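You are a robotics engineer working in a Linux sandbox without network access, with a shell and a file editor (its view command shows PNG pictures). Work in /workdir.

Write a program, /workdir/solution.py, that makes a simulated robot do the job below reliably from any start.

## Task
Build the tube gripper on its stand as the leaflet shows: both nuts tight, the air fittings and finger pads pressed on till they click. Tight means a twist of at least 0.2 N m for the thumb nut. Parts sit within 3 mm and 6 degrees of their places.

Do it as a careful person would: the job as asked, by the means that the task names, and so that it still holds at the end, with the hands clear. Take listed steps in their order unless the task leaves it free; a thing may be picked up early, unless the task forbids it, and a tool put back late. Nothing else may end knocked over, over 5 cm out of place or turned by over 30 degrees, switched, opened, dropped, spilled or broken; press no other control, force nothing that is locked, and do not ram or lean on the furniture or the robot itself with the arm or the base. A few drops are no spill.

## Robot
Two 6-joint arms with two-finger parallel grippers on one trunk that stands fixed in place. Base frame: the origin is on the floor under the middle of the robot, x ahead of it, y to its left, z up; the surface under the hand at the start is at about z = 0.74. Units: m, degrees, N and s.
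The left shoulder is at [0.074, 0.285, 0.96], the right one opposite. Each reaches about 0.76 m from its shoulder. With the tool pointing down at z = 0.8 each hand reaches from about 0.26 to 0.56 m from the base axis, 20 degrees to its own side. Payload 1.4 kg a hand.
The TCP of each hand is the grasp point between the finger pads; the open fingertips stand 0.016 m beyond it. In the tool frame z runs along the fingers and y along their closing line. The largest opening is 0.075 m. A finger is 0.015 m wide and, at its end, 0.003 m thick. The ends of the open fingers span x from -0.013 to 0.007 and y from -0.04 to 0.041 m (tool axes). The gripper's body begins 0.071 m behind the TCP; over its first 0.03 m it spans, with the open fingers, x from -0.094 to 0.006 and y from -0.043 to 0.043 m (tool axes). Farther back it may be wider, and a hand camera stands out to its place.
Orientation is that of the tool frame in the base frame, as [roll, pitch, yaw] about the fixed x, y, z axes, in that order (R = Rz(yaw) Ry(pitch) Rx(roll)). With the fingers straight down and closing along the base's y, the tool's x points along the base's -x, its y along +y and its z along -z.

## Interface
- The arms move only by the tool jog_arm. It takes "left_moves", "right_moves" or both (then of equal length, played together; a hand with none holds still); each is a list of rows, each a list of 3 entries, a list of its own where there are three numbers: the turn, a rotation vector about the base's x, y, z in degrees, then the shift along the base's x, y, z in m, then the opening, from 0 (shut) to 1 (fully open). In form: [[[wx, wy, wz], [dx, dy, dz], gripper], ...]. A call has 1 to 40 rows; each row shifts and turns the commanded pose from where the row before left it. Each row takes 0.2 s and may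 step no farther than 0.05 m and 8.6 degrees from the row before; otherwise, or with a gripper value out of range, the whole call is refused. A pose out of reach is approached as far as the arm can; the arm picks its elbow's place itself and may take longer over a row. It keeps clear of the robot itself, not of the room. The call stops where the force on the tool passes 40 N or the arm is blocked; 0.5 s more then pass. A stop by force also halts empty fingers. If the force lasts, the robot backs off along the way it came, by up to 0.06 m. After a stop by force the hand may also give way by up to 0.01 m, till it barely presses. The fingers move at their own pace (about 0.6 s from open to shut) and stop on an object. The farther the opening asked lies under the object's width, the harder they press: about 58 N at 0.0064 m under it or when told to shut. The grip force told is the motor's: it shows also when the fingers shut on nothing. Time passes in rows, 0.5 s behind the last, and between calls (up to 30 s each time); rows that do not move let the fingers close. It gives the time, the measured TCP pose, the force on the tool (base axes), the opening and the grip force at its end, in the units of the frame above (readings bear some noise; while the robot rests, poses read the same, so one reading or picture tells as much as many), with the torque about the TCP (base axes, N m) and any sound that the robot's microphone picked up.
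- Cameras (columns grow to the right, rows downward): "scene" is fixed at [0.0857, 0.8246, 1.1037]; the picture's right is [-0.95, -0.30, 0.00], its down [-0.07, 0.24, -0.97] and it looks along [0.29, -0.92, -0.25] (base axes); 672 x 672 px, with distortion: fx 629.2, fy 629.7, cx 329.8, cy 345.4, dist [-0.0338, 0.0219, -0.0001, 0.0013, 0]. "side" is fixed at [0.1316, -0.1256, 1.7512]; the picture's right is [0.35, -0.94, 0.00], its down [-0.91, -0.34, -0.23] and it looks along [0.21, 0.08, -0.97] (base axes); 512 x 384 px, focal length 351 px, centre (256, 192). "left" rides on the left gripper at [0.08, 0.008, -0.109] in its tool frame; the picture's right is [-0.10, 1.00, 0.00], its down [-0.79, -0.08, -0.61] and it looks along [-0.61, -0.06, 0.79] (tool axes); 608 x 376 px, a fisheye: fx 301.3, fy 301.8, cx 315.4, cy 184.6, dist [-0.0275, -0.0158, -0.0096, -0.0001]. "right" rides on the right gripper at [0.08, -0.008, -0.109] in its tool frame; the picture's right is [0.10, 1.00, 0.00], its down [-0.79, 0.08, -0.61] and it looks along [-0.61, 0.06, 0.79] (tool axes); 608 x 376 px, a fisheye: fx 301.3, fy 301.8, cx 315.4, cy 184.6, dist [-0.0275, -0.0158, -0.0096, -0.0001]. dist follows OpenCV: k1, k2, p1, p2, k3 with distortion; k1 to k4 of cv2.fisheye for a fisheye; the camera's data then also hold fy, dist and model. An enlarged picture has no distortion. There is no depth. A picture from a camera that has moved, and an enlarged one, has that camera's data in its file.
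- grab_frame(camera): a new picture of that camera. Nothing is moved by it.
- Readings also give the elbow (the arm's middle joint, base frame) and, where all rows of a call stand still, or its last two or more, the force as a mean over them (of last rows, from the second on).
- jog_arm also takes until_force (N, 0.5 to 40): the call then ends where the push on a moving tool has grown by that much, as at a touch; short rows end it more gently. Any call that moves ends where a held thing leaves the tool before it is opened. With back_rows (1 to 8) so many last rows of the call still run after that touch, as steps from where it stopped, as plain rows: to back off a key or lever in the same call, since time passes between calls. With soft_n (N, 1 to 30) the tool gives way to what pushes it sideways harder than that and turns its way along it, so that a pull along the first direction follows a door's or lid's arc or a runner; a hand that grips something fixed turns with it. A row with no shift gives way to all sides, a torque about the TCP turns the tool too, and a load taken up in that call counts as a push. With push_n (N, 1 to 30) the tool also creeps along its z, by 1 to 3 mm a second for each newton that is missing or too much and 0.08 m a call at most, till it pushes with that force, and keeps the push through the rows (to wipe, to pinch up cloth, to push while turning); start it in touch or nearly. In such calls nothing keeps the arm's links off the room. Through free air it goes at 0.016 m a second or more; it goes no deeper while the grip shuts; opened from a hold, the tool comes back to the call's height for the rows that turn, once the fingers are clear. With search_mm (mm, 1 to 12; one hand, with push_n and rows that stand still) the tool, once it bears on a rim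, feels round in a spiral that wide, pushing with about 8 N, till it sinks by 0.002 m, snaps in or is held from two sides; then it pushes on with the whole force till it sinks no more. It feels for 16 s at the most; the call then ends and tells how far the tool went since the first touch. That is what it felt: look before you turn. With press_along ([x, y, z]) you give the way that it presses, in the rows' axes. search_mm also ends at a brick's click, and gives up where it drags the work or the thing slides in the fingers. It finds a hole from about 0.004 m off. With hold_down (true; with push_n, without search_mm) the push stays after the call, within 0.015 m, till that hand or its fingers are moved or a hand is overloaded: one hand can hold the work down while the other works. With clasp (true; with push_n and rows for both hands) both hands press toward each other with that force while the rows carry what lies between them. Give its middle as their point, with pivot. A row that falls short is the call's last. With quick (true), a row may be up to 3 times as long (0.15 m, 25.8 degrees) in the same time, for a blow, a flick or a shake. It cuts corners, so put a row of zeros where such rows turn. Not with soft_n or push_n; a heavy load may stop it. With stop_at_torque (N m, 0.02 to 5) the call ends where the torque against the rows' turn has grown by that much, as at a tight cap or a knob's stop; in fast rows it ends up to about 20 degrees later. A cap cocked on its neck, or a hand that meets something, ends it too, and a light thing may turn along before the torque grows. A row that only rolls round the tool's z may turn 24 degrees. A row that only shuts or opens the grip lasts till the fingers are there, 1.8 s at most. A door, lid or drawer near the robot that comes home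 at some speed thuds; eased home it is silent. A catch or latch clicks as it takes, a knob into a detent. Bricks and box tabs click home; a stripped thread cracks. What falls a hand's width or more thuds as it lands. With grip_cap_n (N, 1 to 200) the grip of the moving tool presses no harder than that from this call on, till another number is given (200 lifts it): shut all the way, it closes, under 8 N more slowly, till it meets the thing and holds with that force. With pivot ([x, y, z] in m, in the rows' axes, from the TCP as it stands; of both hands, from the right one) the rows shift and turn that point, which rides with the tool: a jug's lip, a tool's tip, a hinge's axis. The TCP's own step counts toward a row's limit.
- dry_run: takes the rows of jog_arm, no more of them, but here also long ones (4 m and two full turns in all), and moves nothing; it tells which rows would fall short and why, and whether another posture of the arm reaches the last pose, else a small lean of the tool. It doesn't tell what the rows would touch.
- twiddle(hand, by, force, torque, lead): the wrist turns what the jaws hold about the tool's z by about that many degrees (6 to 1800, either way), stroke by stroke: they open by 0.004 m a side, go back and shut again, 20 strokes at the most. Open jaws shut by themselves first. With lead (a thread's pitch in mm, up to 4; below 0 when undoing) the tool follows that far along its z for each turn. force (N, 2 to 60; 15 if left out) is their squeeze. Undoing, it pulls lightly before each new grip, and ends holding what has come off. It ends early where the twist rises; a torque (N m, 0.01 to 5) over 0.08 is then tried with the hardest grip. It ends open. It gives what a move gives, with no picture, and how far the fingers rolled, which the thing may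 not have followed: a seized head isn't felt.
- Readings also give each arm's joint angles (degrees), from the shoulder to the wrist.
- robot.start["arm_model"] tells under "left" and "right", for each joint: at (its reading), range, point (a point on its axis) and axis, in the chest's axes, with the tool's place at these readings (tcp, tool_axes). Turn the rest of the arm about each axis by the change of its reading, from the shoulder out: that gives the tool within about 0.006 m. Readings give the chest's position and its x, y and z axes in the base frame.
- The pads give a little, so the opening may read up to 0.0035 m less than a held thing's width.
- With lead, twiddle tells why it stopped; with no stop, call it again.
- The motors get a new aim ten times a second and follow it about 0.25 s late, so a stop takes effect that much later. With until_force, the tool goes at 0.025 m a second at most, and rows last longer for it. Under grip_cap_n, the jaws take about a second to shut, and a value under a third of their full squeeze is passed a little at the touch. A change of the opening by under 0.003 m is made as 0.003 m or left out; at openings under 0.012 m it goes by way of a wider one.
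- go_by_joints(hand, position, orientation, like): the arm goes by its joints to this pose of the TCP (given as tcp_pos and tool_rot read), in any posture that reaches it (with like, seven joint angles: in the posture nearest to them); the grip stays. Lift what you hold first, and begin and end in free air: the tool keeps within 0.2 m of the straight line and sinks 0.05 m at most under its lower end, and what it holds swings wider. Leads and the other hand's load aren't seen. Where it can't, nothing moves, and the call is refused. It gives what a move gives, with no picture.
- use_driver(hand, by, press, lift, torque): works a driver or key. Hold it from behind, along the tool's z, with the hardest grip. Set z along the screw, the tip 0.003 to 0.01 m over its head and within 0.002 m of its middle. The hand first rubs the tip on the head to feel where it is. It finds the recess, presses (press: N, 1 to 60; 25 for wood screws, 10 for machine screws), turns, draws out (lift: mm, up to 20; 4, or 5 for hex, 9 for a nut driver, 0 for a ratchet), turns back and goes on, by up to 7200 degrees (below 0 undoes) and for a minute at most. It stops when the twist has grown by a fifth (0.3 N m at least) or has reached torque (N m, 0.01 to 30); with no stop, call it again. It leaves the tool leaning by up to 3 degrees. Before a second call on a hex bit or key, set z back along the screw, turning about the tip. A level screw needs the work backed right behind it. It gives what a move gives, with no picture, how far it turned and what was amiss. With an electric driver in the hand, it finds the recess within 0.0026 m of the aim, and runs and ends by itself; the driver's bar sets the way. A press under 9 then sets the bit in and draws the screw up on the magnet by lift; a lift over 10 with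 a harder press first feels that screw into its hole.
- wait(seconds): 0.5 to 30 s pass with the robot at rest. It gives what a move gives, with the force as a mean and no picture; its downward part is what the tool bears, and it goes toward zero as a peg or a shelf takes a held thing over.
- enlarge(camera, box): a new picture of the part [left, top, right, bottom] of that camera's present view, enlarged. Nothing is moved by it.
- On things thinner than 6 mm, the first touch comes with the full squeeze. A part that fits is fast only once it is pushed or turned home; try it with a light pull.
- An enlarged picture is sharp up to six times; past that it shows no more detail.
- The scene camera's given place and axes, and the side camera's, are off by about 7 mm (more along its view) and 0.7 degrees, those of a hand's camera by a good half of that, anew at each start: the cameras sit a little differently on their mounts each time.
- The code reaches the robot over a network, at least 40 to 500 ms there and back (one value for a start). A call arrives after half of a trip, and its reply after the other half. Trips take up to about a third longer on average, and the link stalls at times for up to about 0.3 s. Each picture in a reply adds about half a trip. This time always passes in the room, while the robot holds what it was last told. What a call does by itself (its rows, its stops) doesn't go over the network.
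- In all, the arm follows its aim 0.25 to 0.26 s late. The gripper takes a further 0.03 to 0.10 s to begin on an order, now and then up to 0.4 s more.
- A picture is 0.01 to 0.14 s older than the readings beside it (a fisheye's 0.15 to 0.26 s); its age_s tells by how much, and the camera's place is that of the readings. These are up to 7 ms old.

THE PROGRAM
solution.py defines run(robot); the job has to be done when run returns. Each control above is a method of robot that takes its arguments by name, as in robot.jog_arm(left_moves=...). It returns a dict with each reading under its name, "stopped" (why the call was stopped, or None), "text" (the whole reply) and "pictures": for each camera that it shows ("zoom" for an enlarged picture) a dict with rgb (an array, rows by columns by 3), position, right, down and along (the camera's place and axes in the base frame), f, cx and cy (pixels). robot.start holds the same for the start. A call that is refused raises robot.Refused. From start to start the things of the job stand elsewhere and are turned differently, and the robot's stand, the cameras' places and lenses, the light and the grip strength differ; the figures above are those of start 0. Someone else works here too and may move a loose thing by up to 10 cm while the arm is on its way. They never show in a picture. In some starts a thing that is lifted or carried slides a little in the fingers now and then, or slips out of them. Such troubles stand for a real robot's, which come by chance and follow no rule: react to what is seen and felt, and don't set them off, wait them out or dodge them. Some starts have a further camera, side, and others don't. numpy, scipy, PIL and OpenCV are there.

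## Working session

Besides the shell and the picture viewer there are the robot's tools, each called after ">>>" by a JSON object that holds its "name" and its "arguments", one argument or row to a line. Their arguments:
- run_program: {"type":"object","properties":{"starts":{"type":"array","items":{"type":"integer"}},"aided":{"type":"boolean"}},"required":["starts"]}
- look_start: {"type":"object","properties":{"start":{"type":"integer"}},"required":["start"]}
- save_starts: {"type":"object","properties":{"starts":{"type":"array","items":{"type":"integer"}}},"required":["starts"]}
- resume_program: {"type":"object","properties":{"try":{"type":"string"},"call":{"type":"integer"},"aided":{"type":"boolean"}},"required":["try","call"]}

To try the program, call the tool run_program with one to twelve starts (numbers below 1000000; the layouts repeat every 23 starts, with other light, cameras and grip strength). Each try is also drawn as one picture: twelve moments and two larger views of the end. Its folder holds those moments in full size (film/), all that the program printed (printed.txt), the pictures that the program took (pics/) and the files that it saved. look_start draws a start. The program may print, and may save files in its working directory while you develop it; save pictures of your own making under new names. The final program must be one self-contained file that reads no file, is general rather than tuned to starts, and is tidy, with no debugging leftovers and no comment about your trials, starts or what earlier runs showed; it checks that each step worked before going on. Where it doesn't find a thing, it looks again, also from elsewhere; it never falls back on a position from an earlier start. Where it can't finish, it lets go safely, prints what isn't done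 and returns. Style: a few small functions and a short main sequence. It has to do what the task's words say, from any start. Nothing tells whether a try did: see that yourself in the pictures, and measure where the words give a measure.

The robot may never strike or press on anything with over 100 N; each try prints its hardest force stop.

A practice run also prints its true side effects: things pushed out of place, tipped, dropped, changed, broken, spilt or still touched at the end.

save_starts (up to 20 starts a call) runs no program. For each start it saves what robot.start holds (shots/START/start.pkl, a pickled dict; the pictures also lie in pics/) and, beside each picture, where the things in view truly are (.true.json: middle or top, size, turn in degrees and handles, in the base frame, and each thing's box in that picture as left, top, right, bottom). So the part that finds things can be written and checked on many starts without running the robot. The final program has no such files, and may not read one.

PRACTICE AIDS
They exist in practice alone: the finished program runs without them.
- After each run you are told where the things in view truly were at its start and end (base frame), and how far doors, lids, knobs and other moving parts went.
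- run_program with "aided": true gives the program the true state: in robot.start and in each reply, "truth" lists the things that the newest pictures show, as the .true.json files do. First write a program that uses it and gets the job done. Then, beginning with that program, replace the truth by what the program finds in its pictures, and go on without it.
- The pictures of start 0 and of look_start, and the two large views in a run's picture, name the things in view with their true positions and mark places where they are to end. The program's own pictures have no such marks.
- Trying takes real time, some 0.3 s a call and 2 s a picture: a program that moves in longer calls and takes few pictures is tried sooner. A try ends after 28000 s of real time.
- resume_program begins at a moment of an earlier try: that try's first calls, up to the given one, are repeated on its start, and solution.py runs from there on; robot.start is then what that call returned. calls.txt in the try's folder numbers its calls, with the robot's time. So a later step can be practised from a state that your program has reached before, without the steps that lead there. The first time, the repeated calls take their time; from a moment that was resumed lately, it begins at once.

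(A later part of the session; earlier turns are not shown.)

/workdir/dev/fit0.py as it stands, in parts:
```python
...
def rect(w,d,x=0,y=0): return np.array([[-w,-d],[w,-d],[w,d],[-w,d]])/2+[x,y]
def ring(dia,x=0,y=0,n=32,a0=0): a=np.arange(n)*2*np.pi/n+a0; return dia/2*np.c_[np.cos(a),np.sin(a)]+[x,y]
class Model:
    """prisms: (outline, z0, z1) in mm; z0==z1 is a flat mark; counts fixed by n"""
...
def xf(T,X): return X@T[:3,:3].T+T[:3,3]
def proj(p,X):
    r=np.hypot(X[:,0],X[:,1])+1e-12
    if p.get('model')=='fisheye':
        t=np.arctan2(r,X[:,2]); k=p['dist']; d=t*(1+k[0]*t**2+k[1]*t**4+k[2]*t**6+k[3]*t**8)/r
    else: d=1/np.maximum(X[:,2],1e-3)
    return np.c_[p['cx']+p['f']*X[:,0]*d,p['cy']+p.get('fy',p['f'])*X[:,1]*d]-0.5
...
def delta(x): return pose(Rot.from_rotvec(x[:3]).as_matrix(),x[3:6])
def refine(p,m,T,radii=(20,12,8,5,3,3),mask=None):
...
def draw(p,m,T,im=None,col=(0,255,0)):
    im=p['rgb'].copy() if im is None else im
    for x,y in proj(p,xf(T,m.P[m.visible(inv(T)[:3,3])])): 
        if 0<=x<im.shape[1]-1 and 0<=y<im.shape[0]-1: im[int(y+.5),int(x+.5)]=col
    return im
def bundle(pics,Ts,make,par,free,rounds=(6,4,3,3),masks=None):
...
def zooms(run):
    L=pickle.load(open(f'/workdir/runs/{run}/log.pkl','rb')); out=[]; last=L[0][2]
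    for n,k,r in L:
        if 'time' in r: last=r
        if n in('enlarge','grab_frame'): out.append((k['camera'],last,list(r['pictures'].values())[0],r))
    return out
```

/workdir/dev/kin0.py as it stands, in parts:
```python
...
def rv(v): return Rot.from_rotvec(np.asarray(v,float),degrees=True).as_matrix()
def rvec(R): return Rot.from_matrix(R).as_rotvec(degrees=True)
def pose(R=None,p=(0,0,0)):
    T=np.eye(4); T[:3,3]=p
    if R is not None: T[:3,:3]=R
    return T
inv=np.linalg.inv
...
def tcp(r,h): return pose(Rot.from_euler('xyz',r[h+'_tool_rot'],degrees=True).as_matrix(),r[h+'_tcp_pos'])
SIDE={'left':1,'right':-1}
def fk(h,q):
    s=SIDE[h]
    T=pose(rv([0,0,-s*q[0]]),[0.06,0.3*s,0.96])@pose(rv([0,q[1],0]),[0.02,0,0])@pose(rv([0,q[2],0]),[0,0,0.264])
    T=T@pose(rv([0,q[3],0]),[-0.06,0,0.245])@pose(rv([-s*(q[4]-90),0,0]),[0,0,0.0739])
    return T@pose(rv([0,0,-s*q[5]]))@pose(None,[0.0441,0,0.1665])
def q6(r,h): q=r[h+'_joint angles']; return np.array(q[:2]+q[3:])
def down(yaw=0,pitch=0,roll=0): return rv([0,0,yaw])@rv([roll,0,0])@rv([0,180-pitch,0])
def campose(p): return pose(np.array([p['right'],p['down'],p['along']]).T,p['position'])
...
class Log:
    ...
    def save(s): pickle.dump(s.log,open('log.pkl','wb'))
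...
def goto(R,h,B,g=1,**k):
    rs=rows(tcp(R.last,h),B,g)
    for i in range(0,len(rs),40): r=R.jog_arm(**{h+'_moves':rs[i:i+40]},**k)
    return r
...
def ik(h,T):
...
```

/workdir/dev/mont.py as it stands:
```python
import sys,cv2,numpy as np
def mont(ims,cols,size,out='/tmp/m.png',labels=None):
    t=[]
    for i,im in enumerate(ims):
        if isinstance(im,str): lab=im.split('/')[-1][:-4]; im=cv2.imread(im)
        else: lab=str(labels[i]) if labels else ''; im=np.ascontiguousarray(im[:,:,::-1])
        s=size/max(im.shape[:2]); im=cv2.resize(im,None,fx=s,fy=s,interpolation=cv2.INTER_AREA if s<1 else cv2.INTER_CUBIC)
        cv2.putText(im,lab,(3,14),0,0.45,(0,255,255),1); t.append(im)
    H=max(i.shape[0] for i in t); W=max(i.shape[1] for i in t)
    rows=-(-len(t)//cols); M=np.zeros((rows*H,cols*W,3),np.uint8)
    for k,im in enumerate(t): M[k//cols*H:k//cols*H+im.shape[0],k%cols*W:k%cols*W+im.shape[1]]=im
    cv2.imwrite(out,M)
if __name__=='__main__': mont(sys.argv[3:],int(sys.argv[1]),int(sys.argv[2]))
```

View /tmp/m.png

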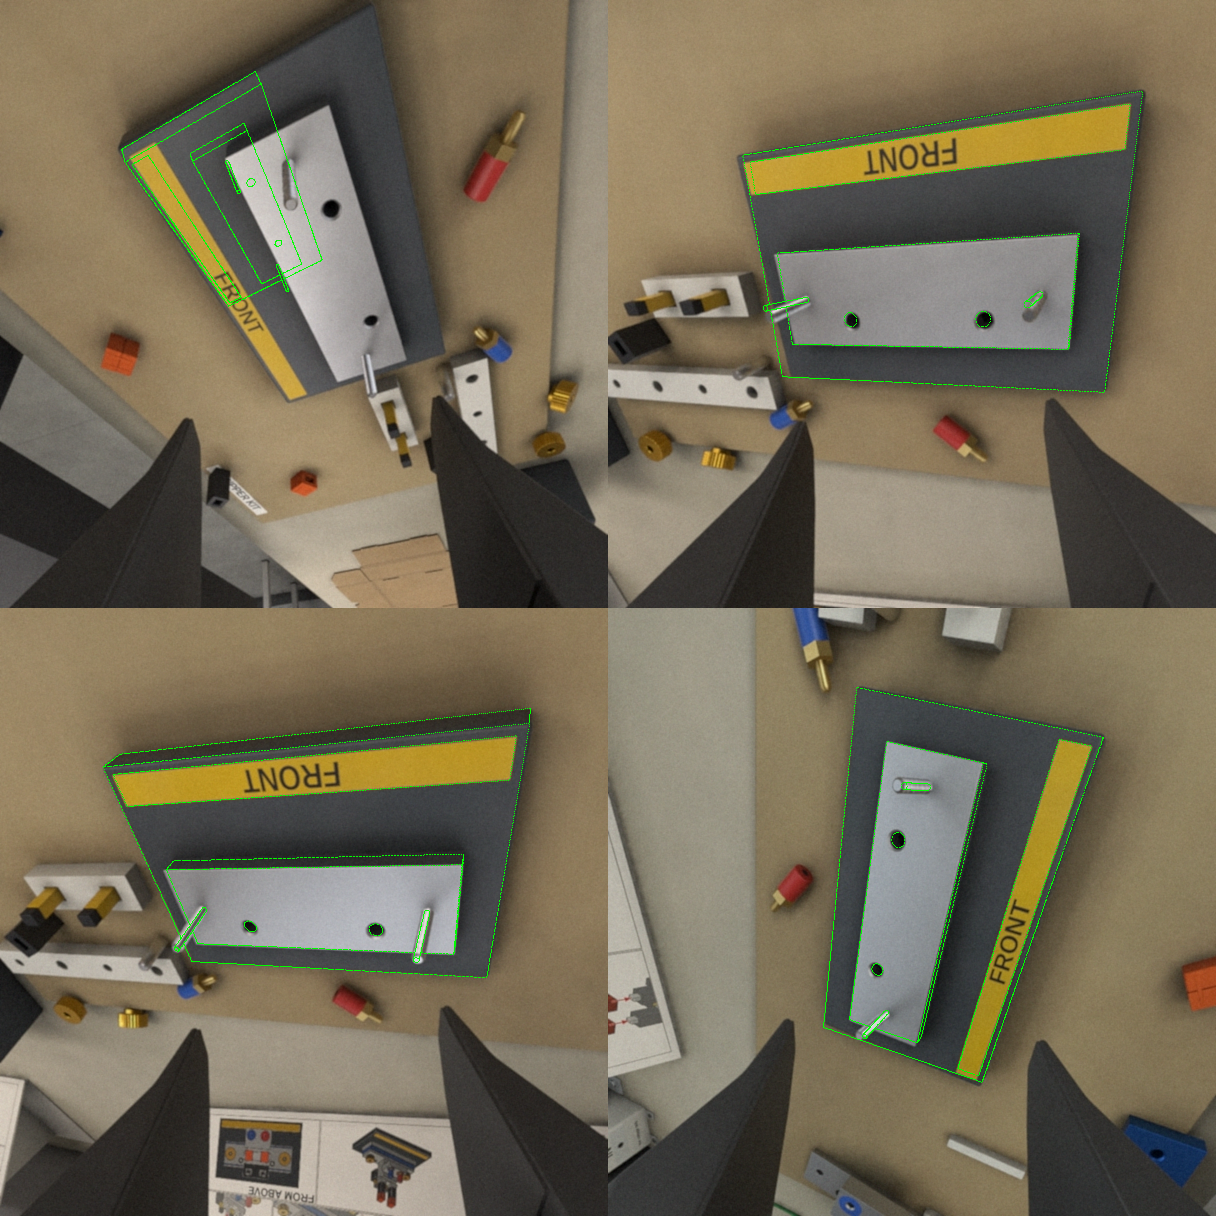

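```bash
cd /workdir/dev && cat > s2.py <<'E'
from fit0 import *; from mont import mont
Z=zooms('004_start0'); S=[z for z in Z[2:16]+Z[26:36]]
_,Ts=pickle.load(open('s1.pkl','rb'))
par=dict(h=16,by=12,bw=152,bd=48,bh=10,sx=62,sy=12,dx=36,dy=22,dd=8.5,yw=180,yd=14,yy=-48,sd=6,top=65,W=189,D=119)
def make(q):
    H=q['h']+q['bh']
    return [(rect(q['W'],q['D']),0,q['h']),(rect(q['bw'],q['bd'],0,q['by']),q['h'],H),(rect(q['yw'],q['yd'],0,q['yy']),q['h'],q['h'])]+[(ring(q['sd'],s*q['sx'],q['sy'],16),H,q['top']) for s in(-1,1)]+[(ring(q['dd'],s*q['dx'],q['dy'],16),H,H) for s in(-1,1)]
m=Model(make(par)); rng=np.random.default_rng(0); W=pose(rv([0,0,-89]),[0.416,0,0.75])
for i,z in enumerate(S):
    p=z[2]; T0=Ts[i] if i!=1 else inv(campose(p))@W
    Ts[i],sc=max((refine(p,m,delta(rng.normal(size=6)*[.02,.02,.02,.002,.002,.002]*(1.5 if i==1 else .4))@T0,(20,12,8,5,3)) for _ in range(30 if i==1 else 8)),key=lambda a:a[1]); print(round(sc,2),end=' ')
par=bundle([z[2] for z in S],Ts,make,par,[k for k in par if k not in('bw',)],(4,3,3,3)); print({k:round(float(v),2) for k,v in par.items()})
m=Model(make(par),0.7); print([round(float(refine(z[2],m,T,(3,))[1]),2) for z,T in zip(S,Ts)])
pickle.dump((par,Ts),open('s2.pkl','wb'))
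for z,T in zip(S,Ts):
    h,r,p,_=z; C=W@inv(T); M=inv(tcp(r,h))@campose(p); D=inv(tcp(r,h))@C@inv(M)
    print(h,q6(r,h),'tool err',(D[:3,3]*1e3).round(1),rvec(D[:3,:3]).round(2))
E
python3 s2.py
```

```text
0.56 0.56 0.76 0.63 0.53 0.59 0.65 0.66 0.69 0.61 0.61 0.6 0.63 0.58 0.78 0.64 0.77 0.68 0.73 0.81 0.75 0.74 0.49 0.7 {'h': 15.53, 'by': 10.83, 'bw': 152.0, 'bd': 48.33, 'bh': 11.15, 'sx': 62.06, 'sy': 11.1, 'dx': 36.0, 'dy': 21.33, 'dd': 7.39, 'yw': 180.54, 'yd': 14.55, 'yy': -48.43, 'sd': 5.44, 'top': 61.99, 'W': 188.53, 'D': 118.47}
[0.79, 0.65, 0.85, 0.88, 0.91, 0.93, 0.92, 0.74, 0.86, 0.77, 0.74, 0.8, 0.83, 0.89, 0.89, 0.88, 0.78, 0.8, 0.91, 0.82, 0.82, 0.87, 0.94, 0.87]
left [ 35.3  25.9  88.9  44.3  80.4 -12.6] tool err [ 3.8 -0.1  6.3] [ 0.82  1.95 -0.03]
left [ 34.1  35.4  69.   68.2  73.  -71.3] tool err [-0.3  2.7 11.5] [ 3.26  0.9  -0.49]
left [ 56.8  28.6  81.   56.8 110.8 -18.5] tool err [ 4.7 -1.9 10.4] [1.1  1.75 1.11]
left [33.6 29.5 70.9 67.1 84.3 26. ] tool err [-0.1 -0.2  8.4] [-0.34  1.73  0.51]
left [31.8 22.9 98.8 37.7 86.4 59.3] tool err [-0.3  0.6  7.5] [-1.14  0.93  0.5 ]
left [35.7 23.2 86.2 53.  90.1 47.5] tool err [-0.9  1.   8. ] [-0.98  1.16  0.18]
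left [ 49.6  47.2  43.2  84.1 103.6   9.2] tool err [ 0.5 -0.4 10.1] [0.08 1.74 0.46]
left [24.5 52.3 51.9 71.9 69.4 25.2] tool err [-3.7  1.5  5.8] [-0.26  2.22 -0.32]
left [ 50.9  24.7  83.3  58.7 109.7  59.9] tool err [ 0.7 -0.  10.4] [-1.46  1.18  0.99]
left [ 41.   26.2  88.1  50.   80.8 -68.2] tool err [ 6.1 -2.3  8.9] [ 2.47  0.   -0.39]
left [ 26.9  47.6  48.2  81.1  66.1 -46.3] tool err [1.7 2.9 8.5] [ 2.18  0.89 -0.63]
left [ 28.9  51.8  46.   78.8  67.2 -33.1] tool err [2.9 4.6 6.6] [ 1.97  1.35 -0.5 ]
left [43.5 16.4 98.2 41.2 93.4 -8.8] tool err [ 5.2 -0.7  7.6] [0.6  1.81 0.51]
left [31.6 21.4 98.7 36.1 82.6 32.4] tool err [1.3 1.  6. ] [-0.71  1.42  0.43]
right [ 31.1  21.8  85.3  55.9  76.4 -20. ] tool err [  5.8 -13.4  10.3] [ 0.22  2.98 -1.2 ]
right [38.4 22.  90.7 45.6 89.7 14.4] tool err [  3.6 -13.9  10.4] [ 1.99  2.31 -1.96]
right [ 45.6  25.   79.1  60.2  93.7 -28. ] tool err [  7.4 -12.6  10.8] [-0.51  2.84 -2.01]
right [ 4.140e+01 -1.000e-01  1.253e+02  1.980e+01  8.540e+01 -5.180e+01] tool err [11.7 -4.6 11.5] [-0.92  2.48 -1.42]
right [ 56.3  25.   85.9  52.9 111.3 -10.8] tool err [  6.8 -11.9  11.7] [ 0.96  2.11 -2.98]
right [ 57.2  29.7  85.8  50.2 110.1 -38.6] tool err [ 8.4 -9.7 11.8] [-1.    2.57 -2.75]
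right [18.8 34.9 73.5 64.9 65.4 38.3] tool err [-3.8 -9.4 12.1] [ 3.67  1.66 -1.21]
right [ 53.1  29.   87.3  47.8 102.9 -40.9] tool err [ 8.4 -8.  12.3] [-0.91  2.21 -2.36]
right [40.7 32.9 73.5 61.9 99.1 56.7] tool err [ -0.5 -10.5  12.3] [ 2.89  0.23 -2.72]
right [40.1 43.9 58.1 67.8 88.9 -6.3] tool err [  3.3 -12.2  11.1] [ 0.89  2.9  -1.94]
```

```bash
cd /workdir/dev && cat > s3.py <<'E'
from fit0 import *
np.set_printoptions(suppress=True,linewidth=170,precision=2)
Z=zooms('004_start0'); S=[z for z in Z[2:16]+Z[26:36]]; par,Ts=pickle.load(open('s2.pkl','rb'))
W=pose(rv([0,0,-89]),[0.416,0,0.75])
def links(h,q):
    s=SIDE[h]; A=pose(rv([0,0,-s*q[0]]),[0.06,0.3*s,0.96])@pose(rv([0,q[1],0]),[0.02,0,0]); B=A@pose(rv([0,q[2],0]),[0,0,0.264]); C=B@pose(rv([0,q[3],0]),[-0.06,0,0.245]); D=C@pose(rv([-s*(q[4]-90),0,0]),[0,0,0.0739])
    return np.array([xf(A,np.array([0,0,.132])),xf(B,np.array([-.05,0,.12])),xf(C,np.array([0,0,.05])),xf(D,np.array([0,0,.06]))])[:,2]@[1.47,0.98,0.47,1.1]*9.81
def grav(h,q): return np.array([-(links(h,q+d*.01)-links(h,q))/np.radians(.01) for d in np.eye(6)])
for h in SIDE:
    D=[(z,T) for z,T in zip(S,Ts) if z[0]==h]; Q=[q6(z[1],h) for z,T in D]; G=[grav(h,q) for q in Q]
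    prev=[q6(Z[[id(a) for a in Z].index(id(z))-1][1],h) for z,T in D]; sg=[np.sign(a-b) for a,b in zip(Q,prev)]
    print(np.mean(G,0),np.std(G,0))
    for name,pg,pb in(('offs',1e-4,1e-4),('grav',1,1e-4),('grav+back',1,1)):
        def res(x,pr=True):
            o=[]
            for (z,T),q,g,s in zip(D,Q,G,sg):
                C=fk(h,q+x[:6]+x[12:18]*g+x[18:24]*s)@inv(fk(h,q))@campose(z[2])@pose(rv(x[6:9]),x[9:12]/1000)
                E=inv(W)@C@T; o.append(np.r_[E[:3,3]*1000+[0,0,0],rvec(E[:3,:3])*3])
            o=np.array(o); return np.r_[o.ravel(),x[:6]/5,x[6:9]/1,x[9:12]/8,x[12:18]/pg,x[18:24]/pb] if pr else o
        x=least_squares(res,np.zeros(24),loss='soft_l1').x; o=res(x,False)
        print(h,name,'off',x[:6],'cam',x[6:12],'g',x[12:18],'b',x[18:24]); print('   rms',np.sqrt((o**2).mean(0))/[1,1,1,3,3,3])
E
python3 s3.py
```

```text
[-0.    9.89  5.44  0.38  0.05  0.  ] [0.   1.21 0.2  0.21 0.15 0.  ]
left offs off [-0.58  1.6  -0.84  0.96 -0.42 -0.81] cam [ 0.08 -0.23 -0.05 -2.65  0.13  1.8 ] g [-0. -0.  0.  0. -0. -0.] b [-0. -0.  0. -0.  0. -0.]
   rms [1.8  1.1  1.12 0.56 0.34 0.17]
left grav off [-0.56  2.11 -3.31  0.97 -0.36 -0.77] cam [ 0.01 -0.31 -0.11 -2.3   0.95 -0.48] g [-0.    0.01  0.37  0.03 -1.37 -0.  ] b [-0. -0.  0. -0.  0. -0.]
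   rms [1.4  0.72 1.23 0.43 0.4  0.18]
left grav+back off [-0.55  2.27 -4.08  1.01 -0.34 -0.73] cam [-0.09 -0.31 -0.13 -2.29  1.27 -1.39] g [-0.    0.02  0.49 -0.07 -1.18 -0.  ] b [-0.14 -0.08 -0.08 -0.09 -0.05 -0.13]
   rms [1.17 0.62 1.07 0.41 0.39 0.13]
[ 0.    9.26  5.54  0.47 -0.03  0.  ] [0.   1.36 0.14 0.2  0.15 0.  ]
right offs off [-0.28  1.83 -1.57  2.11  1.34 -2.31] cam [ 0.08 -0.    0.14 -4.96 -5.11  4.11] g [-0. -0.  0.  0. -0. -0.] b [-0. -0.  0. -0.  0. -0.]
   rms [1.36 0.95 1.31 0.44 0.44 0.29]
right grav off [-0.31  3.29  0.74  2.21  1.2  -2.29] cam [ 0.02 -0.15 -0.04 -4.37 -5.93  3.73] g [-0.   -0.12 -0.52  0.61 -0.09 -0.  ] b [-0. -0.  0. -0. -0. -0.]
   rms [1.06 0.73 0.69 0.49 0.44 0.29]
right grav+back off [-0.3   3.31 -0.08  2.49  1.16 -2.41] cam [-0.02 -0.2  -0.04 -4.1  -6.    3.88] g [ 0.   -0.11 -0.41  0.3   0.01  0.  ] b [-0.12 -0.03 -0.01 -0.09 -0.07 -0.15]
   rms [0.92 0.61 0.59 0.5  0.42 0.2 ]
```

```bash
cd /workdir/dev && cat > b1.py <<'E'
from fit0 import *; from mont import mont; import json
np.set_printoptions(suppress=True,linewidth=170,precision=2)
def load(f):
    p={k:(np.array(v) if isinstance(v,list) else v) for k,v in json.load(open(f+'.json')).items()}; p['rgb']=cv2.imread(f+'.png')[:,:,::-1].copy(); return p
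ps=load('../runs/002_start0/pics/004_zoom')
par=dict(fh=8,fd=44,hw=48,hd=28,hh=60,rw=58,rd=14,rh=67,jx=16,jw=16,jd=20,jh=76,pw=6,pd=10,top=120,sw=54,sb=42,s0=28,s1=58,sx=14,sy=28,ow=54,of=52,o0=28,o1=44,ox=14,oy=38,od=20,ob=14,sf=14)
def pts(q):
    g=type('o',(),q)
    return [((76,g.fd/2,g.fh),(35,436)),((-76,g.fd/2,g.fh),(398,543)),((-76,-g.fd/2,g.fh),(462,484)),((-76,g.fd/2,0),(398,559)),((76,g.fd/2,0),(35,453)),((-62,0,g.fh),(394,502)),((-36,10,g.fh),(310,499)),
    ((g.sw/2,g.sb,g.s1),(89,368)),((-g.sw/2,g.sb,g.s1),(234,400)),((-g.sw/2,g.sf,g.s1),(280,372)),((g.sw/2,g.sf,g.s1),(140,338)),((g.sw/2,g.sb,g.s0),(91,444)),((-g.sw/2,g.sb,g.s0),(235,473)),((-g.sw/2,g.sf,g.s0),(283,443)),((g.sx,g.sy,g.s1),(139,365)),((-g.sx,g.sy,g.s1),(217,385)),
    ((g.hw/2,g.hd/2,g.hh),(156,318)),((-g.hw/2,g.hd/2,g.hh),(267,343)),((-g.hw/2,g.hd/2,g.fh),(272,492)),((-g.hw/2,-g.hd/2,g.fh),(322,455)),
    ((g.rw/2,g.rd/2,g.rh),(151,291)),((g.rw/2,g.rd/2,g.hh),(151,306)),((-g.rw/2,g.rd/2,g.rh),(293,324)),((-g.rw/2,g.rd/2,g.hh),(293,340)),((-g.rw/2,-g.rd/2,g.rh),(320,307)),
    ((g.jx+g.jw/2,g.jd/2,g.jh),(152,271)),((g.jx-g.jw/2,g.jd/2,g.jh),(194,281)),((g.jx-g.jw/2,-g.jd/2,g.jh),(230,263)),((g.jx-g.jw/2,g.jd/2,g.rh),(194,303)),((-g.jx+g.jw/2,g.jd/2,g.jh),(238,290)),((-g.jx-g.jw/2,g.jd/2,g.jh),(282,300)),((-g.jx-g.jw/2,-g.jd/2,g.jh),(317,280)),
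    ((g.jx,0,120),(183,146)),((-g.jx,0,120),(272,163)),((-g.ow/2,-g.of,g.o1),(395,309)),((-g.ow/2,-g.of,g.o0),(396,350)),((-g.ox,-g.oy,g.o1),(344,316))]
K=list(par); W=pose(rv([0,0,-9]),[0.406,0.265,0.75])@pose(None,[0,0.005,0]); T0=inv(campose(ps))@W; x0=np.array([par[k] for k in K],float)
def res(x):
    P=pts(dict(zip(K,x[6:]))); return np.r_[(proj(ps,xf(T0@delta(x[:6]),np.array([a for a,b in P])/1000))-[b for a,b in P]).ravel(),x[:3]*100,x[3:6]*100,(x[6:]-x0)/10]
x=least_squares(res,np.r_[np.zeros(6),x0]).x; par=dict(zip(K,x[6:])); print({k:round(float(v),1) for k,v in par.items()},abs(res(x)).max())
def make(q):
    g=type('o',(),q)
    o=[(rect(152,g.fd),0,g.fh),(rect(g.hw,g.hd),g.fh,g.hh),(rect(g.rw,g.rd),g.hh,g.rh),(rect(g.sw,g.sb-g.sf,0,(g.sb+g.sf)/2),g.s0,g.s1),(rect(g.ow,g.of-g.ob,0,-(g.of+g.ob)/2),g.o0,g.o1)]
    for s in(-1,1): o+=[(rect(g.jw,g.jd,s*g.jx),g.rh,g.jh),(rect(g.pw,g.pd,s*g.jx),g.jh,g.top),(ring(g.od,s*g.ox,-g.oy),g.o1,g.o1),(ring(g.oh,s*g.ox,-g.oy),g.o1,g.o1),(rect(g.qw,g.qd,s*g.sx,g.sy),g.s1,g.s1),(ring(g.h1,s*62,0),g.fh,g.fh),(ring(g.h2,s*g.dx,g.dy),g.fh,g.fh)]
    return o
par.update(oh=7,qw=11,qd=9,h1=7.5,h2=9.5,dx=36,dy=10)
Z=zooms('004_start0'); B=Z[16:24]; X=[-0.58,1.6,-0.84,0.96,-0.42,-0.81]; pics=[ps]+[z[2] for z in B]; Ts=[T0@delta(x[:6])]
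for h,r,p,_ in B:
    q=q6(r,h); Ts.append(inv(fk(h,q+X)@inv(fk(h,q))@campose(p)@pose(rv([0.08,-0.23,-0.05]),np.array([-2.65,.13,1.8])/1000))@W)
m=Model(make(par),1); rng=np.random.default_rng(0)
for i,p in enumerate(pics):
    Ts[i],sc=max((refine(p,m,Ts[i]@delta(rng.normal(size=6)*[.01,.01,.02,.002,.002,.002]),(12,8,5,3)) for _ in range(10)),key=lambda a:a[1]); print(round(sc,2),end=' ')
par=bundle(pics,Ts,make,par,[k for k in par],(5,4,3,3,3)); print({k:round(float(v),1) for k,v in par.items()})
m=Model(make(par),0.5); mont([draw(pics[i],m,Ts[i]) for i in (0,1,2,7)],2,672); pickle.dump((par,Ts),open('b1.pkl','wb'))
E
python3 b1.py
```

```text
{'fh': 7.0, 'fd': 39.3, 'hw': 45.5, 'hd': 27.9, 'hh': 62.0, 'rw': 58.9, 'rd': 15.5, 'rh': 67.8, 'jx': 18.1, 'jw': 17.8, 'jd': 19.0, 'jh': 76.2, 'pw': 6.0, 'pd': 10.0, 'top': 120.0, 'sw': 58.0, 'sb': 40.5, 's0': 27.8, 's1': 53.8, 'sx': 16.0, 'sy': 31.5, 'ow': 55.6, 'of': 54.8, 'o0': 31.1, 'o1': 47.2, 'ox': 14.9, 'oy': 41.7, 'od': 20.0, 'ob': 14.0, 'sf': 15.2} 5.486896638793155
0.68 0.25 0.5 0.57 0.53 0.52 0.39 0.52 0.53 {'fh': 6.4, 'fd': 40.1, 'hw': 45.3, 'hd': 29.1, 'hh': 61.9, 'rw': 60.0, 'rd': 15.5, 'rh': 67.8, 'jx': 17.9, 'jw': 17.9, 'jd': 19.4, 'jh': 75.7, 'pw': 6.1, 'pd': 9.9, 'top': 118.4, 'sw': 57.7, 'sb': 40.9, 's0': 25.8, 's1': 53.3, 'sx': 16.0, 'sy': 30.9, 'ow': 58.0, 'of': 52.8, 'o0': 31.9, 'o1': 47.6, 'ox': 16.0, 'oy': 40.0, 'od': 20.5, 'ob': 15.2, 'sf': 15.0, 'oh': 6.2, 'qw': 10.2, 'qd': 8.3, 'h1': 6.6, 'h2': 8.9, 'dx': 36.1, 'dy': 11.0}
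```

View /tmp/m.png

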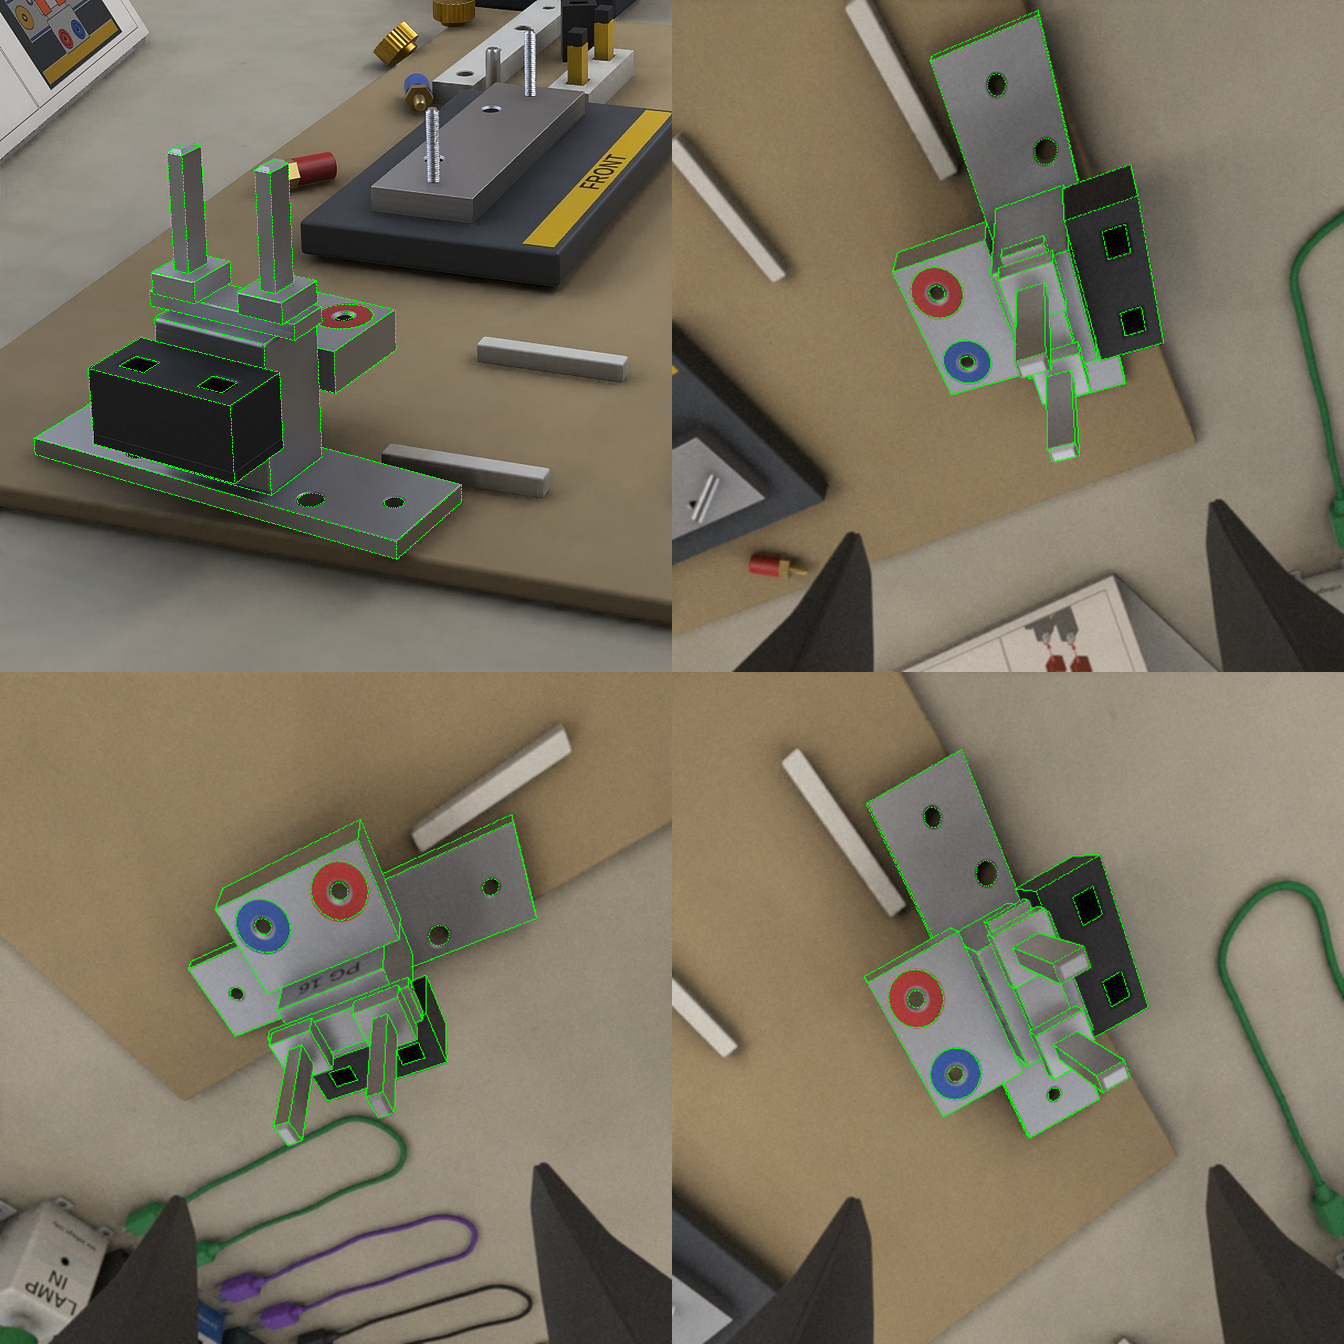

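```bash
cd /workdir
cd dev && cat > ex0.py <<'E'
np.set_printoptions(suppress=True,linewidth=170,precision=2)
OFF={'left':np.array([-0.58,1.6,-0.84,0.96,-0.42,-0.81]),'right':np.array([-0.28,1.83,-1.57,2.11,1.34,-2.31])}
def true(r,h): q=q6(r,h); return fk(h,q+OFF[h])@inv(fk(h,q))@tcp(r,h)
def nominal(h,T): return fk(h,ik(h,T)-OFF[h])
def err(A,B): return np.r_[(A[:3,3]-B[:3,3])*1000,rvec(A[:3,:3]@B[:3,:3].T)]
def show(tag,r,h): print(tag,r['time'],r['stopped'],(true(r,h)[:3,3]*1000).round(1),'F',r[h+'_ft_force'],'w',r[h+'_width'],r[h+'_grasp_force'],[l for l in r['text'].split('\n') if not l.startswith(('left','right','chest','time'))] or '')
def step(R,h,d,g,n=1,w=(0,0,0),**k): return R.jog_arm(**{h+'_moves':[[list(np.array(w)/n),list(np.array(d)/n),g]]*n},**k)
def thing(R,name,near=None):
    for n,k,r in R.log[::-1]:
        c=[t for t in r.get('truth',[]) if t['name']==name and(near is None or np.linalg.norm(np.array(t['centre'][:2])-near[:2])<0.03)]
        if c: return c[0]
E
cat > e2.py <<'E'
def run(robot):
    R=Log(robot); P=robot.start['pictures']; h='left'
    try:
        T=nominal(h,pose(down(-45),[0.40,0.05,0.88])); r=goto(R,h,T); print(err(tcp(r,h),T))
        for i in range(2): r=step(R,h,(0,0,0),1); print('zero',err(tcp(r,h),T))
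        for d in [(1,0,0)]*6+[(-1,0,0)]*6+[(0,0,-1)]*6+[(0,3,0)]*3+[(0,-3,0)]*3:
            r=step(R,h,np.array(d)/1000,1); print(d,err(tcp(r,h),T),q6(r,h),r[h+'_ft_force'])
        for g in(1,0.5,0.25,0):
            r=step(R,h,(0,0,0),g,3); print(g,r[h+'_width']); R.enlarge(camera=h,box=[200,100,420,320])
        T=pose(down(-89),[0.427,0,0.85]); r=goto(R,h,nominal(h,T)); show('above',r,h)
        r=step(R,h,(0,0,-0.08),1,4,until_force=8); show('down',r,h)
        r=step(R,h,(0,0,0.003),1,1); show('up',r,h)
        r=step(R,h,(0,0,0),0,1); show('grip',r,h)
        r=R.wait(seconds=1); show('wait',r,h)
        r=step(R,h,(0,0,0.04),0,8); show('lift',r,h)
        r=R.wait(seconds=1); show('wait',r,h)
        R.enlarge(camera='scene',box=[190,300,400,480])
        r=step(R,h,(-0.05,0.06,0),0,10,w=(0,0,45)); show('move',r,h)
        r=step(R,h,(0,0,-0.05),0,8,until_force=10); show('put',r,h)
        r=step(R,h,(0,0,0),1,1); r=step(R,h,(0,0,0.1),1,4); show('end',r,h)
    finally: R.save()
E
cat kin0.py ex0.py e2.py > ../solution.py
```

```text
(no output)
```

>>> {"name": "run_program", "arguments": {
  "starts": [0],
  "aided": true
}}

```text
start 0: the program ran to its end; ended at 52 s after 47 calls; force stops 0; side effects: none; picture: runs/005_start0/film.png
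truly, at the start (base frame, m): gripper stand middle [0.416, 0.0, 0.782], turned -89.0 degrees; spacer plate middle [0.238, 0.156, 0.756], turned -87.0 degrees; gripper body middle [0.406, 0.265, 0.81], turned -9.0 degrees; dowel pin middle [0.244, -0.126, 0.766], turned -75.0 degrees; jaw sensor middle [0.427, -0.135, 0.772], turned -89.0 degrees; gripper finger middle [0.456, -0.218, 0.767], turned 114.0 degrees; dowel pin middle [0.472, -0.125, 0.766], turned -111.0 degrees; jaw sensor middle [0.428, -0.18, 0.772], turned -89.0 degrees; gripper finger middle [0.246, -0.181, 0.767], turned 126.0 degrees; thumb nut middle [0.562, -0.2, 0.752], turned 111.0 degrees; red air fitting middle [0.518, 0.017, 0.757], turned -127.0 degrees; finger pad middle [0.319, -0.224, 0.758], turned 30.0 degrees; thumb nut middle [0.552, -0.259, 0.758], turned 7.0 degrees; blue air fitting middle [0.508, -0.107, 0.757], turned -63.0 degrees; finger pad middle [0.268, -0.01, 0.758], turned 122.0 degrees; beige kit board middle [0.391, 0.0, 0.752], turned -89.0 degrees
truly, at the end (base frame, m): gripper stand middle [0.416, 0.0, 0.782], turned -89.0 degrees; spacer plate middle [0.238, 0.156, 0.756], turned -87.0 degrees; gripper body middle [0.406, 0.265, 0.81], turned -9.0 degrees; dowel pin middle [0.244, -0.126, 0.766], turned -75.0 degrees; jaw sensor middle [0.427, -0.135, 0.772], turned -89.0 degrees; gripper finger middle [0.456, -0.218, 0.767], turned 114.0 degrees; dowel pin middle [0.472, -0.125, 0.766], turned -111.0 degrees; jaw sensor middle [0.428, -0.18, 0.772], turned -89.0 degrees; gripper finger middle [0.246, -0.181, 0.767], turned 126.0 degrees; thumb nut middle [0.562, -0.2, 0.752], turned 111.0 degrees; red air fitting middle [0.518, 0.017, 0.757], turned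 -127.0 degrees; finger pad middle [0.319, -0.224, 0.758], turned 30.0 degrees; thumb nut middle [0.552, -0.259, 0.758], turned 7.0 degrees; blue air fitting middle [0.508, -0.107, 0.757], turned -63.0 degrees; finger pad middle [0.268, -0.01, 0.758], turned 122.0 degrees; beige kit board middle [0.391, 0.0, 0.752], turned -89.0 degrees
8]
(-1, 0, 0) [ 1.86  0.26 -2.53  0.3   0.2  -0.23] [37.6 46.5 60.7 71.4 90.5 -7.4] [2.8, -1.2, 0.7]
(-1, 0, 0) [ 1.06  0.46 -3.03  0.37  0.27 -0.23] [37.7 46.5 61.  71.3 90.5 -7.4] [3.7, -1.8, 0.1]
(-1, 0, 0) [ 0.06  0.46 -2.93  0.3   0.2  -0.33] [37.7 46.1 61.5 71.  90.5 -7.3] [7.0, -6.1, 0.9]
(0, 0, -1) [ 0.26  0.36 -3.23  0.37  0.27 -0.33] [37.8 46.2 61.5 71.  90.5 -7.3] [-0.4, 0.3, 1.1]
(0, 0, -1) [ 0.96  0.66 -3.43  0.23  0.13 -0.23] [37.7 46.2 61.6 70.8 90.5 -7.4] [1.6, -2.0, 1.4]
(0, 0, -1) [ 0.66  0.46 -4.73  0.23  0.13 -0.23] [37.7 46.2 61.8 70.5 90.5 -7.3] [2.0, -1.4, 0.6]
(0, 0, -1) [-0.14  1.06 -6.63  0.3   0.2  -0.23] [37.7 46.1 62.4 70.1 90.5 -7.3] [3.5, -2.3, 1.0]
(0, 0, -1) [ 0.16  1.26 -7.03  0.3   0.2  -0.23] [37.7 46.1 62.6 70.  90.5 -7.3] [1.6, -2.3, 0.7]
(0, 0, -1) [-0.34  0.96 -7.83  0.3   0.2  -0.23] [37.7 46.1 62.8 69.8 90.5 -7.3] [3.4, -1.4, -0.5]
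(0, 3, 0) [ 0.06  2.26 -8.43  0.37  0.27 -0.13] [37.5 45.9 63.1 69.6 90.5 -7.4] [3.4, -2.5, -0.1]
(0, 3, 0) [-0.44  5.36 -8.53  0.3   0.2  -0.13] [37.3 45.3 64.3 69.  90.5 -7.6] [7.4, -5.8, 0.7]
(0, 3, 0) [-0.64  7.46 -8.33  0.3   0.2  -0.13] [37.1 44.8 65.  68.7 90.5 -7.8] [3.9, -2.2, 1.0]
(0, -3, 0) [-1.14  6.86 -8.03  0.3   0.2  -0.23] [37.2 44.8 65.  68.8 90.5 -7.8] [-1.5, 0.7, -0.7]
(0, -3, 0) [ 0.76  3.26 -4.93 -0.12 -0.37 -0.22] [37.4 45.  63.9 69.1 90.5 -7.6] [-5.5, 5.1, -1.0]
(0, -3, 0) [ 0.76  1.26 -5.63 -0.05 -0.29 -0.22] [37.6 45.4 63.2 69.3 90.5 -7.4] [-2.6, 3.4, -0.4]
1 0.075
0.5 0.038
0.25 0.0191
0 0.0
above 34.4 None [429.2   2.  851.4] F [5.4, -5.6, 0.3] w 0.0747 0.0 
down 35.5 stopped in row 1 (left hand): the force on the tool changed by as much as was asked; the commanded pose now lies on the row's line, as far along as the tool got [427.8   1.4 849.8] F [2.7, -1.4, -0.1] w 0.0747 0.0 ["stopped in row 1 (left hand): the force on the tool changed by as much as was asked; the commanded pose now lies on the row's line, as far along as the tool got"]
up 36.4 None [427.7   1.5 853.3] F [-2.6, 1.3, -1.6] w 0.0747 0.0 
grip 37.7 None [428.3   0.6 854.6] F [-1.8, 1.8, -0.8] w 0.0 43.9 
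wait 39.3 None [428.3   0.6 854.6] F [-1.6, 1.1, 0.5] w 0.0 44.0 
lift 41.6 None [427.5   1.  889.9] F [5.2, -5.6, 1.2] w 0.0 44.8 
wait 43.3 None [427.1   0.8 889.6] F [3.3, -2.1, 0.0] w 0.0 44.2 
move 46.3 None [376.3  57.5 894.9] F [4.9, -4.8, 1.1] w 0.0 43.8 
put 49.0 None [377.   57.1 851.2] F [-2.0, 0.5, 1.3] w 0.0 44.3 
end 51.9 None [376.5  58.8 945.6] F [-5.3, 4.7, -3.3] w 0.0747 0.1
```

```bash
cd /workdir; head -13 runs/005_start0/printed.txt; cd dev; cat > e2.py <<'E'
def run(robot):
    R=Log(robot); P=robot.start['pictures']; h='left'
    try:
        T=pose(down(-89),[0.427,0,0.85]); r=goto(R,h,nominal(h,T)); show('above',r,h)
        r=step(R,h,(0,0,-0.066),1,6); show('down',r,h)
        r=step(R,h,(0,0,0),0,1); show('grip',r,h)
        r=step(R,h,(0,0,0.04),0,8); show('lift',r,h)
        r=R.wait(seconds=1); show('wait',r,h)
        R.enlarge(camera='scene',box=[190,300,400,480])
        r=step(R,h,(-0.05,0.06,0),0,10,w=(0,0,45)); show('move',r,h)
        r=step(R,h,(0,0,-0.04),0,8); show('put',r,h)
        r=step(R,h,(0,0,0),1,1); r=step(R,h,(0,0,0.1),1,4); show('end',r,h)
    finally: R.save()
E
cat kin0.py ex0.py e2.py > ../solution.py
```

```text
[-0.54  0.66  0.67  0.09 -0.15 -0.12]
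zero [-0.54  0.56  0.87  0.02 -0.22 -0.12]
zero [-0.54  0.56  0.87  0.02 -0.22 -0.12]
(1, 0, 0) [ 0.96 -0.74  0.97 -0.05 -0.29 -0.12] [37.8 45.7 61.3 71.  90.5 -7.1] [-2.2, 2.1, -0.2]
(1, 0, 0) [ 1.06 -0.74  1.07 -0.05 -0.29 -0.12] [37.8 45.7 61.3 71.  90.5 -7.1] [-3.3, 1.6, -0.5]
(1, 0, 0) [ 2.26 -1.04  0.47 -0.05 -0.29 -0.12] [37.7 46.  60.8 71.1 90.5 -7.2] [2.0, -1.9, 0.5]
(1, 0, 0) [ 2.16 -0.84  0.37 -0.05 -0.29 -0.12] [37.7 46.  60.8 71.1 90.5 -7.2] [-2.7, 1.9, -0.9]
(1, 0, 0) [ 4.06 -0.34  0.57 -0.05 -0.29 -0.12] [37.5 46.3 60.3 71.4 90.5 -7.4] [-2.3, 2.4, -0.1]
(1, 0, 0) [ 5.56 -0.44  0.97 -0.12 -0.37 -0.12] [37.4 46.6 59.6 71.7 90.5 -7.5] [-5.8, 4.3, -1.4]
(-1, 0, 0) [ 5.56 -0.74  1.17 -0.12 -0.37 -0.12] [37.4 46.6 59.6 71.7 90.5 -7.4] [-1.0, 0.2, 0.3]
(-1, 0, 0) [ 5.06 -0.94  0.97 -0.12 -0.37 -0.12] [37.5 46.6 59.7 71.7 90.5 -7.4] [1.3, -1.4, 0.5]
(-1, 0, 0) [ 2.36  0.76 -2.63  0.3   0.2  -0.23] [37.5 46.5 60.7 71.3 90.5 -7.4] [2.1, -2.5, 0.8]
(-1, 0, 0) [ 1.86  0.26 -2.53  0.3   0.2  -0.23] [37.6 46.5 60.7 71.4 90.5 -7.4] [2.8, -1.2, 0.7]
```

>>> {"name": "run_program", "arguments": {
  "starts": [0],
  "aided": true
}}

```text
start 0: the program ran to its end; ended at 18 s after 10 calls; force stops 0; side effects: none; picture: runs/006_start0/film.png
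truly, at the start (base frame, m): gripper stand middle [0.416, 0.0, 0.782], turned -89.0 degrees; spacer plate middle [0.238, 0.156, 0.756], turned -87.0 degrees; gripper body middle [0.406, 0.265, 0.81], turned -9.0 degrees; dowel pin middle [0.244, -0.126, 0.766], turned -75.0 degrees; jaw sensor middle [0.427, -0.135, 0.772], turned -89.0 degrees; gripper finger middle [0.456, -0.218, 0.767], turned 114.0 degrees; dowel pin middle [0.472, -0.125, 0.766], turned -111.0 degrees; jaw sensor middle [0.428, -0.18, 0.772], turned -89.0 degrees; gripper finger middle [0.246, -0.181, 0.767], turned 126.0 degrees; thumb nut middle [0.562, -0.2, 0.752], turned 111.0 degrees; red air fitting middle [0.518, 0.017, 0.757], turned -127.0 degrees; finger pad middle [0.319, -0.224, 0.758], turned 30.0 degrees; thumb nut middle [0.552, -0.259, 0.758], turned 7.0 degrees; blue air fitting middle [0.508, -0.107, 0.757], turned -63.0 degrees; finger pad middle [0.268, -0.01, 0.758], turned 122.0 degrees; beige kit board middle [0.391, 0.0, 0.752], turned -89.0 degrees
truly, at the end (base frame, m): gripper stand middle [0.415, 0.001, 0.782], turned -88.0 degrees; spacer plate middle [0.238, 0.156, 0.756], turned -87.0 degrees; gripper body middle [0.406, 0.265, 0.81], turned -9.0 degrees; dowel pin middle [0.244, -0.126, 0.766], turned -75.0 degrees; jaw sensor middle [0.427, -0.135, 0.772], turned -89.0 degrees; gripper finger middle [0.456, -0.218, 0.767], turned 114.0 degrees; dowel pin middle [0.472, -0.125, 0.766], turned -111.0 degrees; jaw sensor middle [0.428, -0.18, 0.772], turned -89.0 degrees; gripper finger middle [0.246, -0.181, 0.767], turned 126.0 degrees; thumb nut middle [0.562, -0.2, 0.752], turned 112.0 degrees; red air fitting middle [0.519, 0.016, 0.758], turned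 -48.0 degrees; finger pad middle [0.319, -0.224, 0.758], turned 30.0 degrees; thumb nut middle [0.552, -0.259, 0.758], turned 7.0 degrees; blue air fitting middle [0.509, -0.106, 0.758], turned 17.0 degrees; finger pad middle [0.268, -0.01, 0.758], turned 122.0 degrees; beige kit board middle [0.391, 0.0, 0.752], turned -89.0 degrees
above 3.2 None [426.4  -0.  853.6] F [0.1, -1.6, 0.6] w 0.075 0.1 
down 5.1 None [426.1  -0.6 790.1] F [-4.7, 3.8, 0.7] w 0.075 0.1 
grip 6.7 None [424.5  -0.  788.1] F [1.2, -1.1, 0.9] w 0.0478 58.5 
lift 9.0 None [423.7   1.3 790.5] F [-10.4, 10.5, -13.7] w 0.0478 58.4 
wait 10.7 None [423.6   1.2 790.3] F [-9.7, 8.3, -13.4] w 0.0478 58.3 
move 13.3 stopped in row 8 (left hand): the held thing left the tool; the commanded pose is now the measured one [390.3  44.  827.4] F [1.1, -1.0, -0.4] w 0.0 31.7 ['stopped in row 8 (left hand): the held thing left the tool; the commanded pose is now the measured one']
put 15.6 None [390.8  41.8 791.9] F [-0.3, -0.6, 2.4] w 0.0 32.2 
end 18.4 None [387.9  42.2 882.5] F [-3.6, 2.8, -1.3] w 0.075 0.0
```

```bash
cd /workdir/dev; cat > e2.py <<'E'
def run(robot):
    R=Log(robot); P=robot.start['pictures']; h='left'
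    try:
        T=pose(down(-89),[0.427,0,0.85]); r=goto(R,h,nominal(h,T)); show('above',r,h)
        r=step(R,h,(0,0,-0.072),1,6); show('down',r,h)
        r=step(R,h,(0,0,0),0,1); show('grip',r,h)
        for i in range(6): r=step(R,h,(-0.01,0.01,0.001),0,2); show('drag',r,h)
        for i in range(4): r=step(R,h,(0,0,0),0,2,w=(0,0,12)); show('turn',r,h); print(r[h+'_tool_rot'],r[h+'_wrist_torque'])
        R.enlarge(camera='scene',box=[190,300,400,480])
        for i in range(8): r=step(R,h,(0,0,0.01),0,2); show('lift',r,h)
        r=R.wait(seconds=1); show('wait',r,h)
        R.enlarge(camera='scene',box=[190,300,400,480])
        for i in range(4): r=step(R,h,(0,0,-0.02),0,4); show('put',r,h)
        r=step(R,h,(0,0,0),1,1); r=step(R,h,(0,0,0.1),1,4); show('end',r,h)
    finally: R.save()
E
cat kin0.py ex0.py e2.py > ../solution.py
```

```text
(no output)
```

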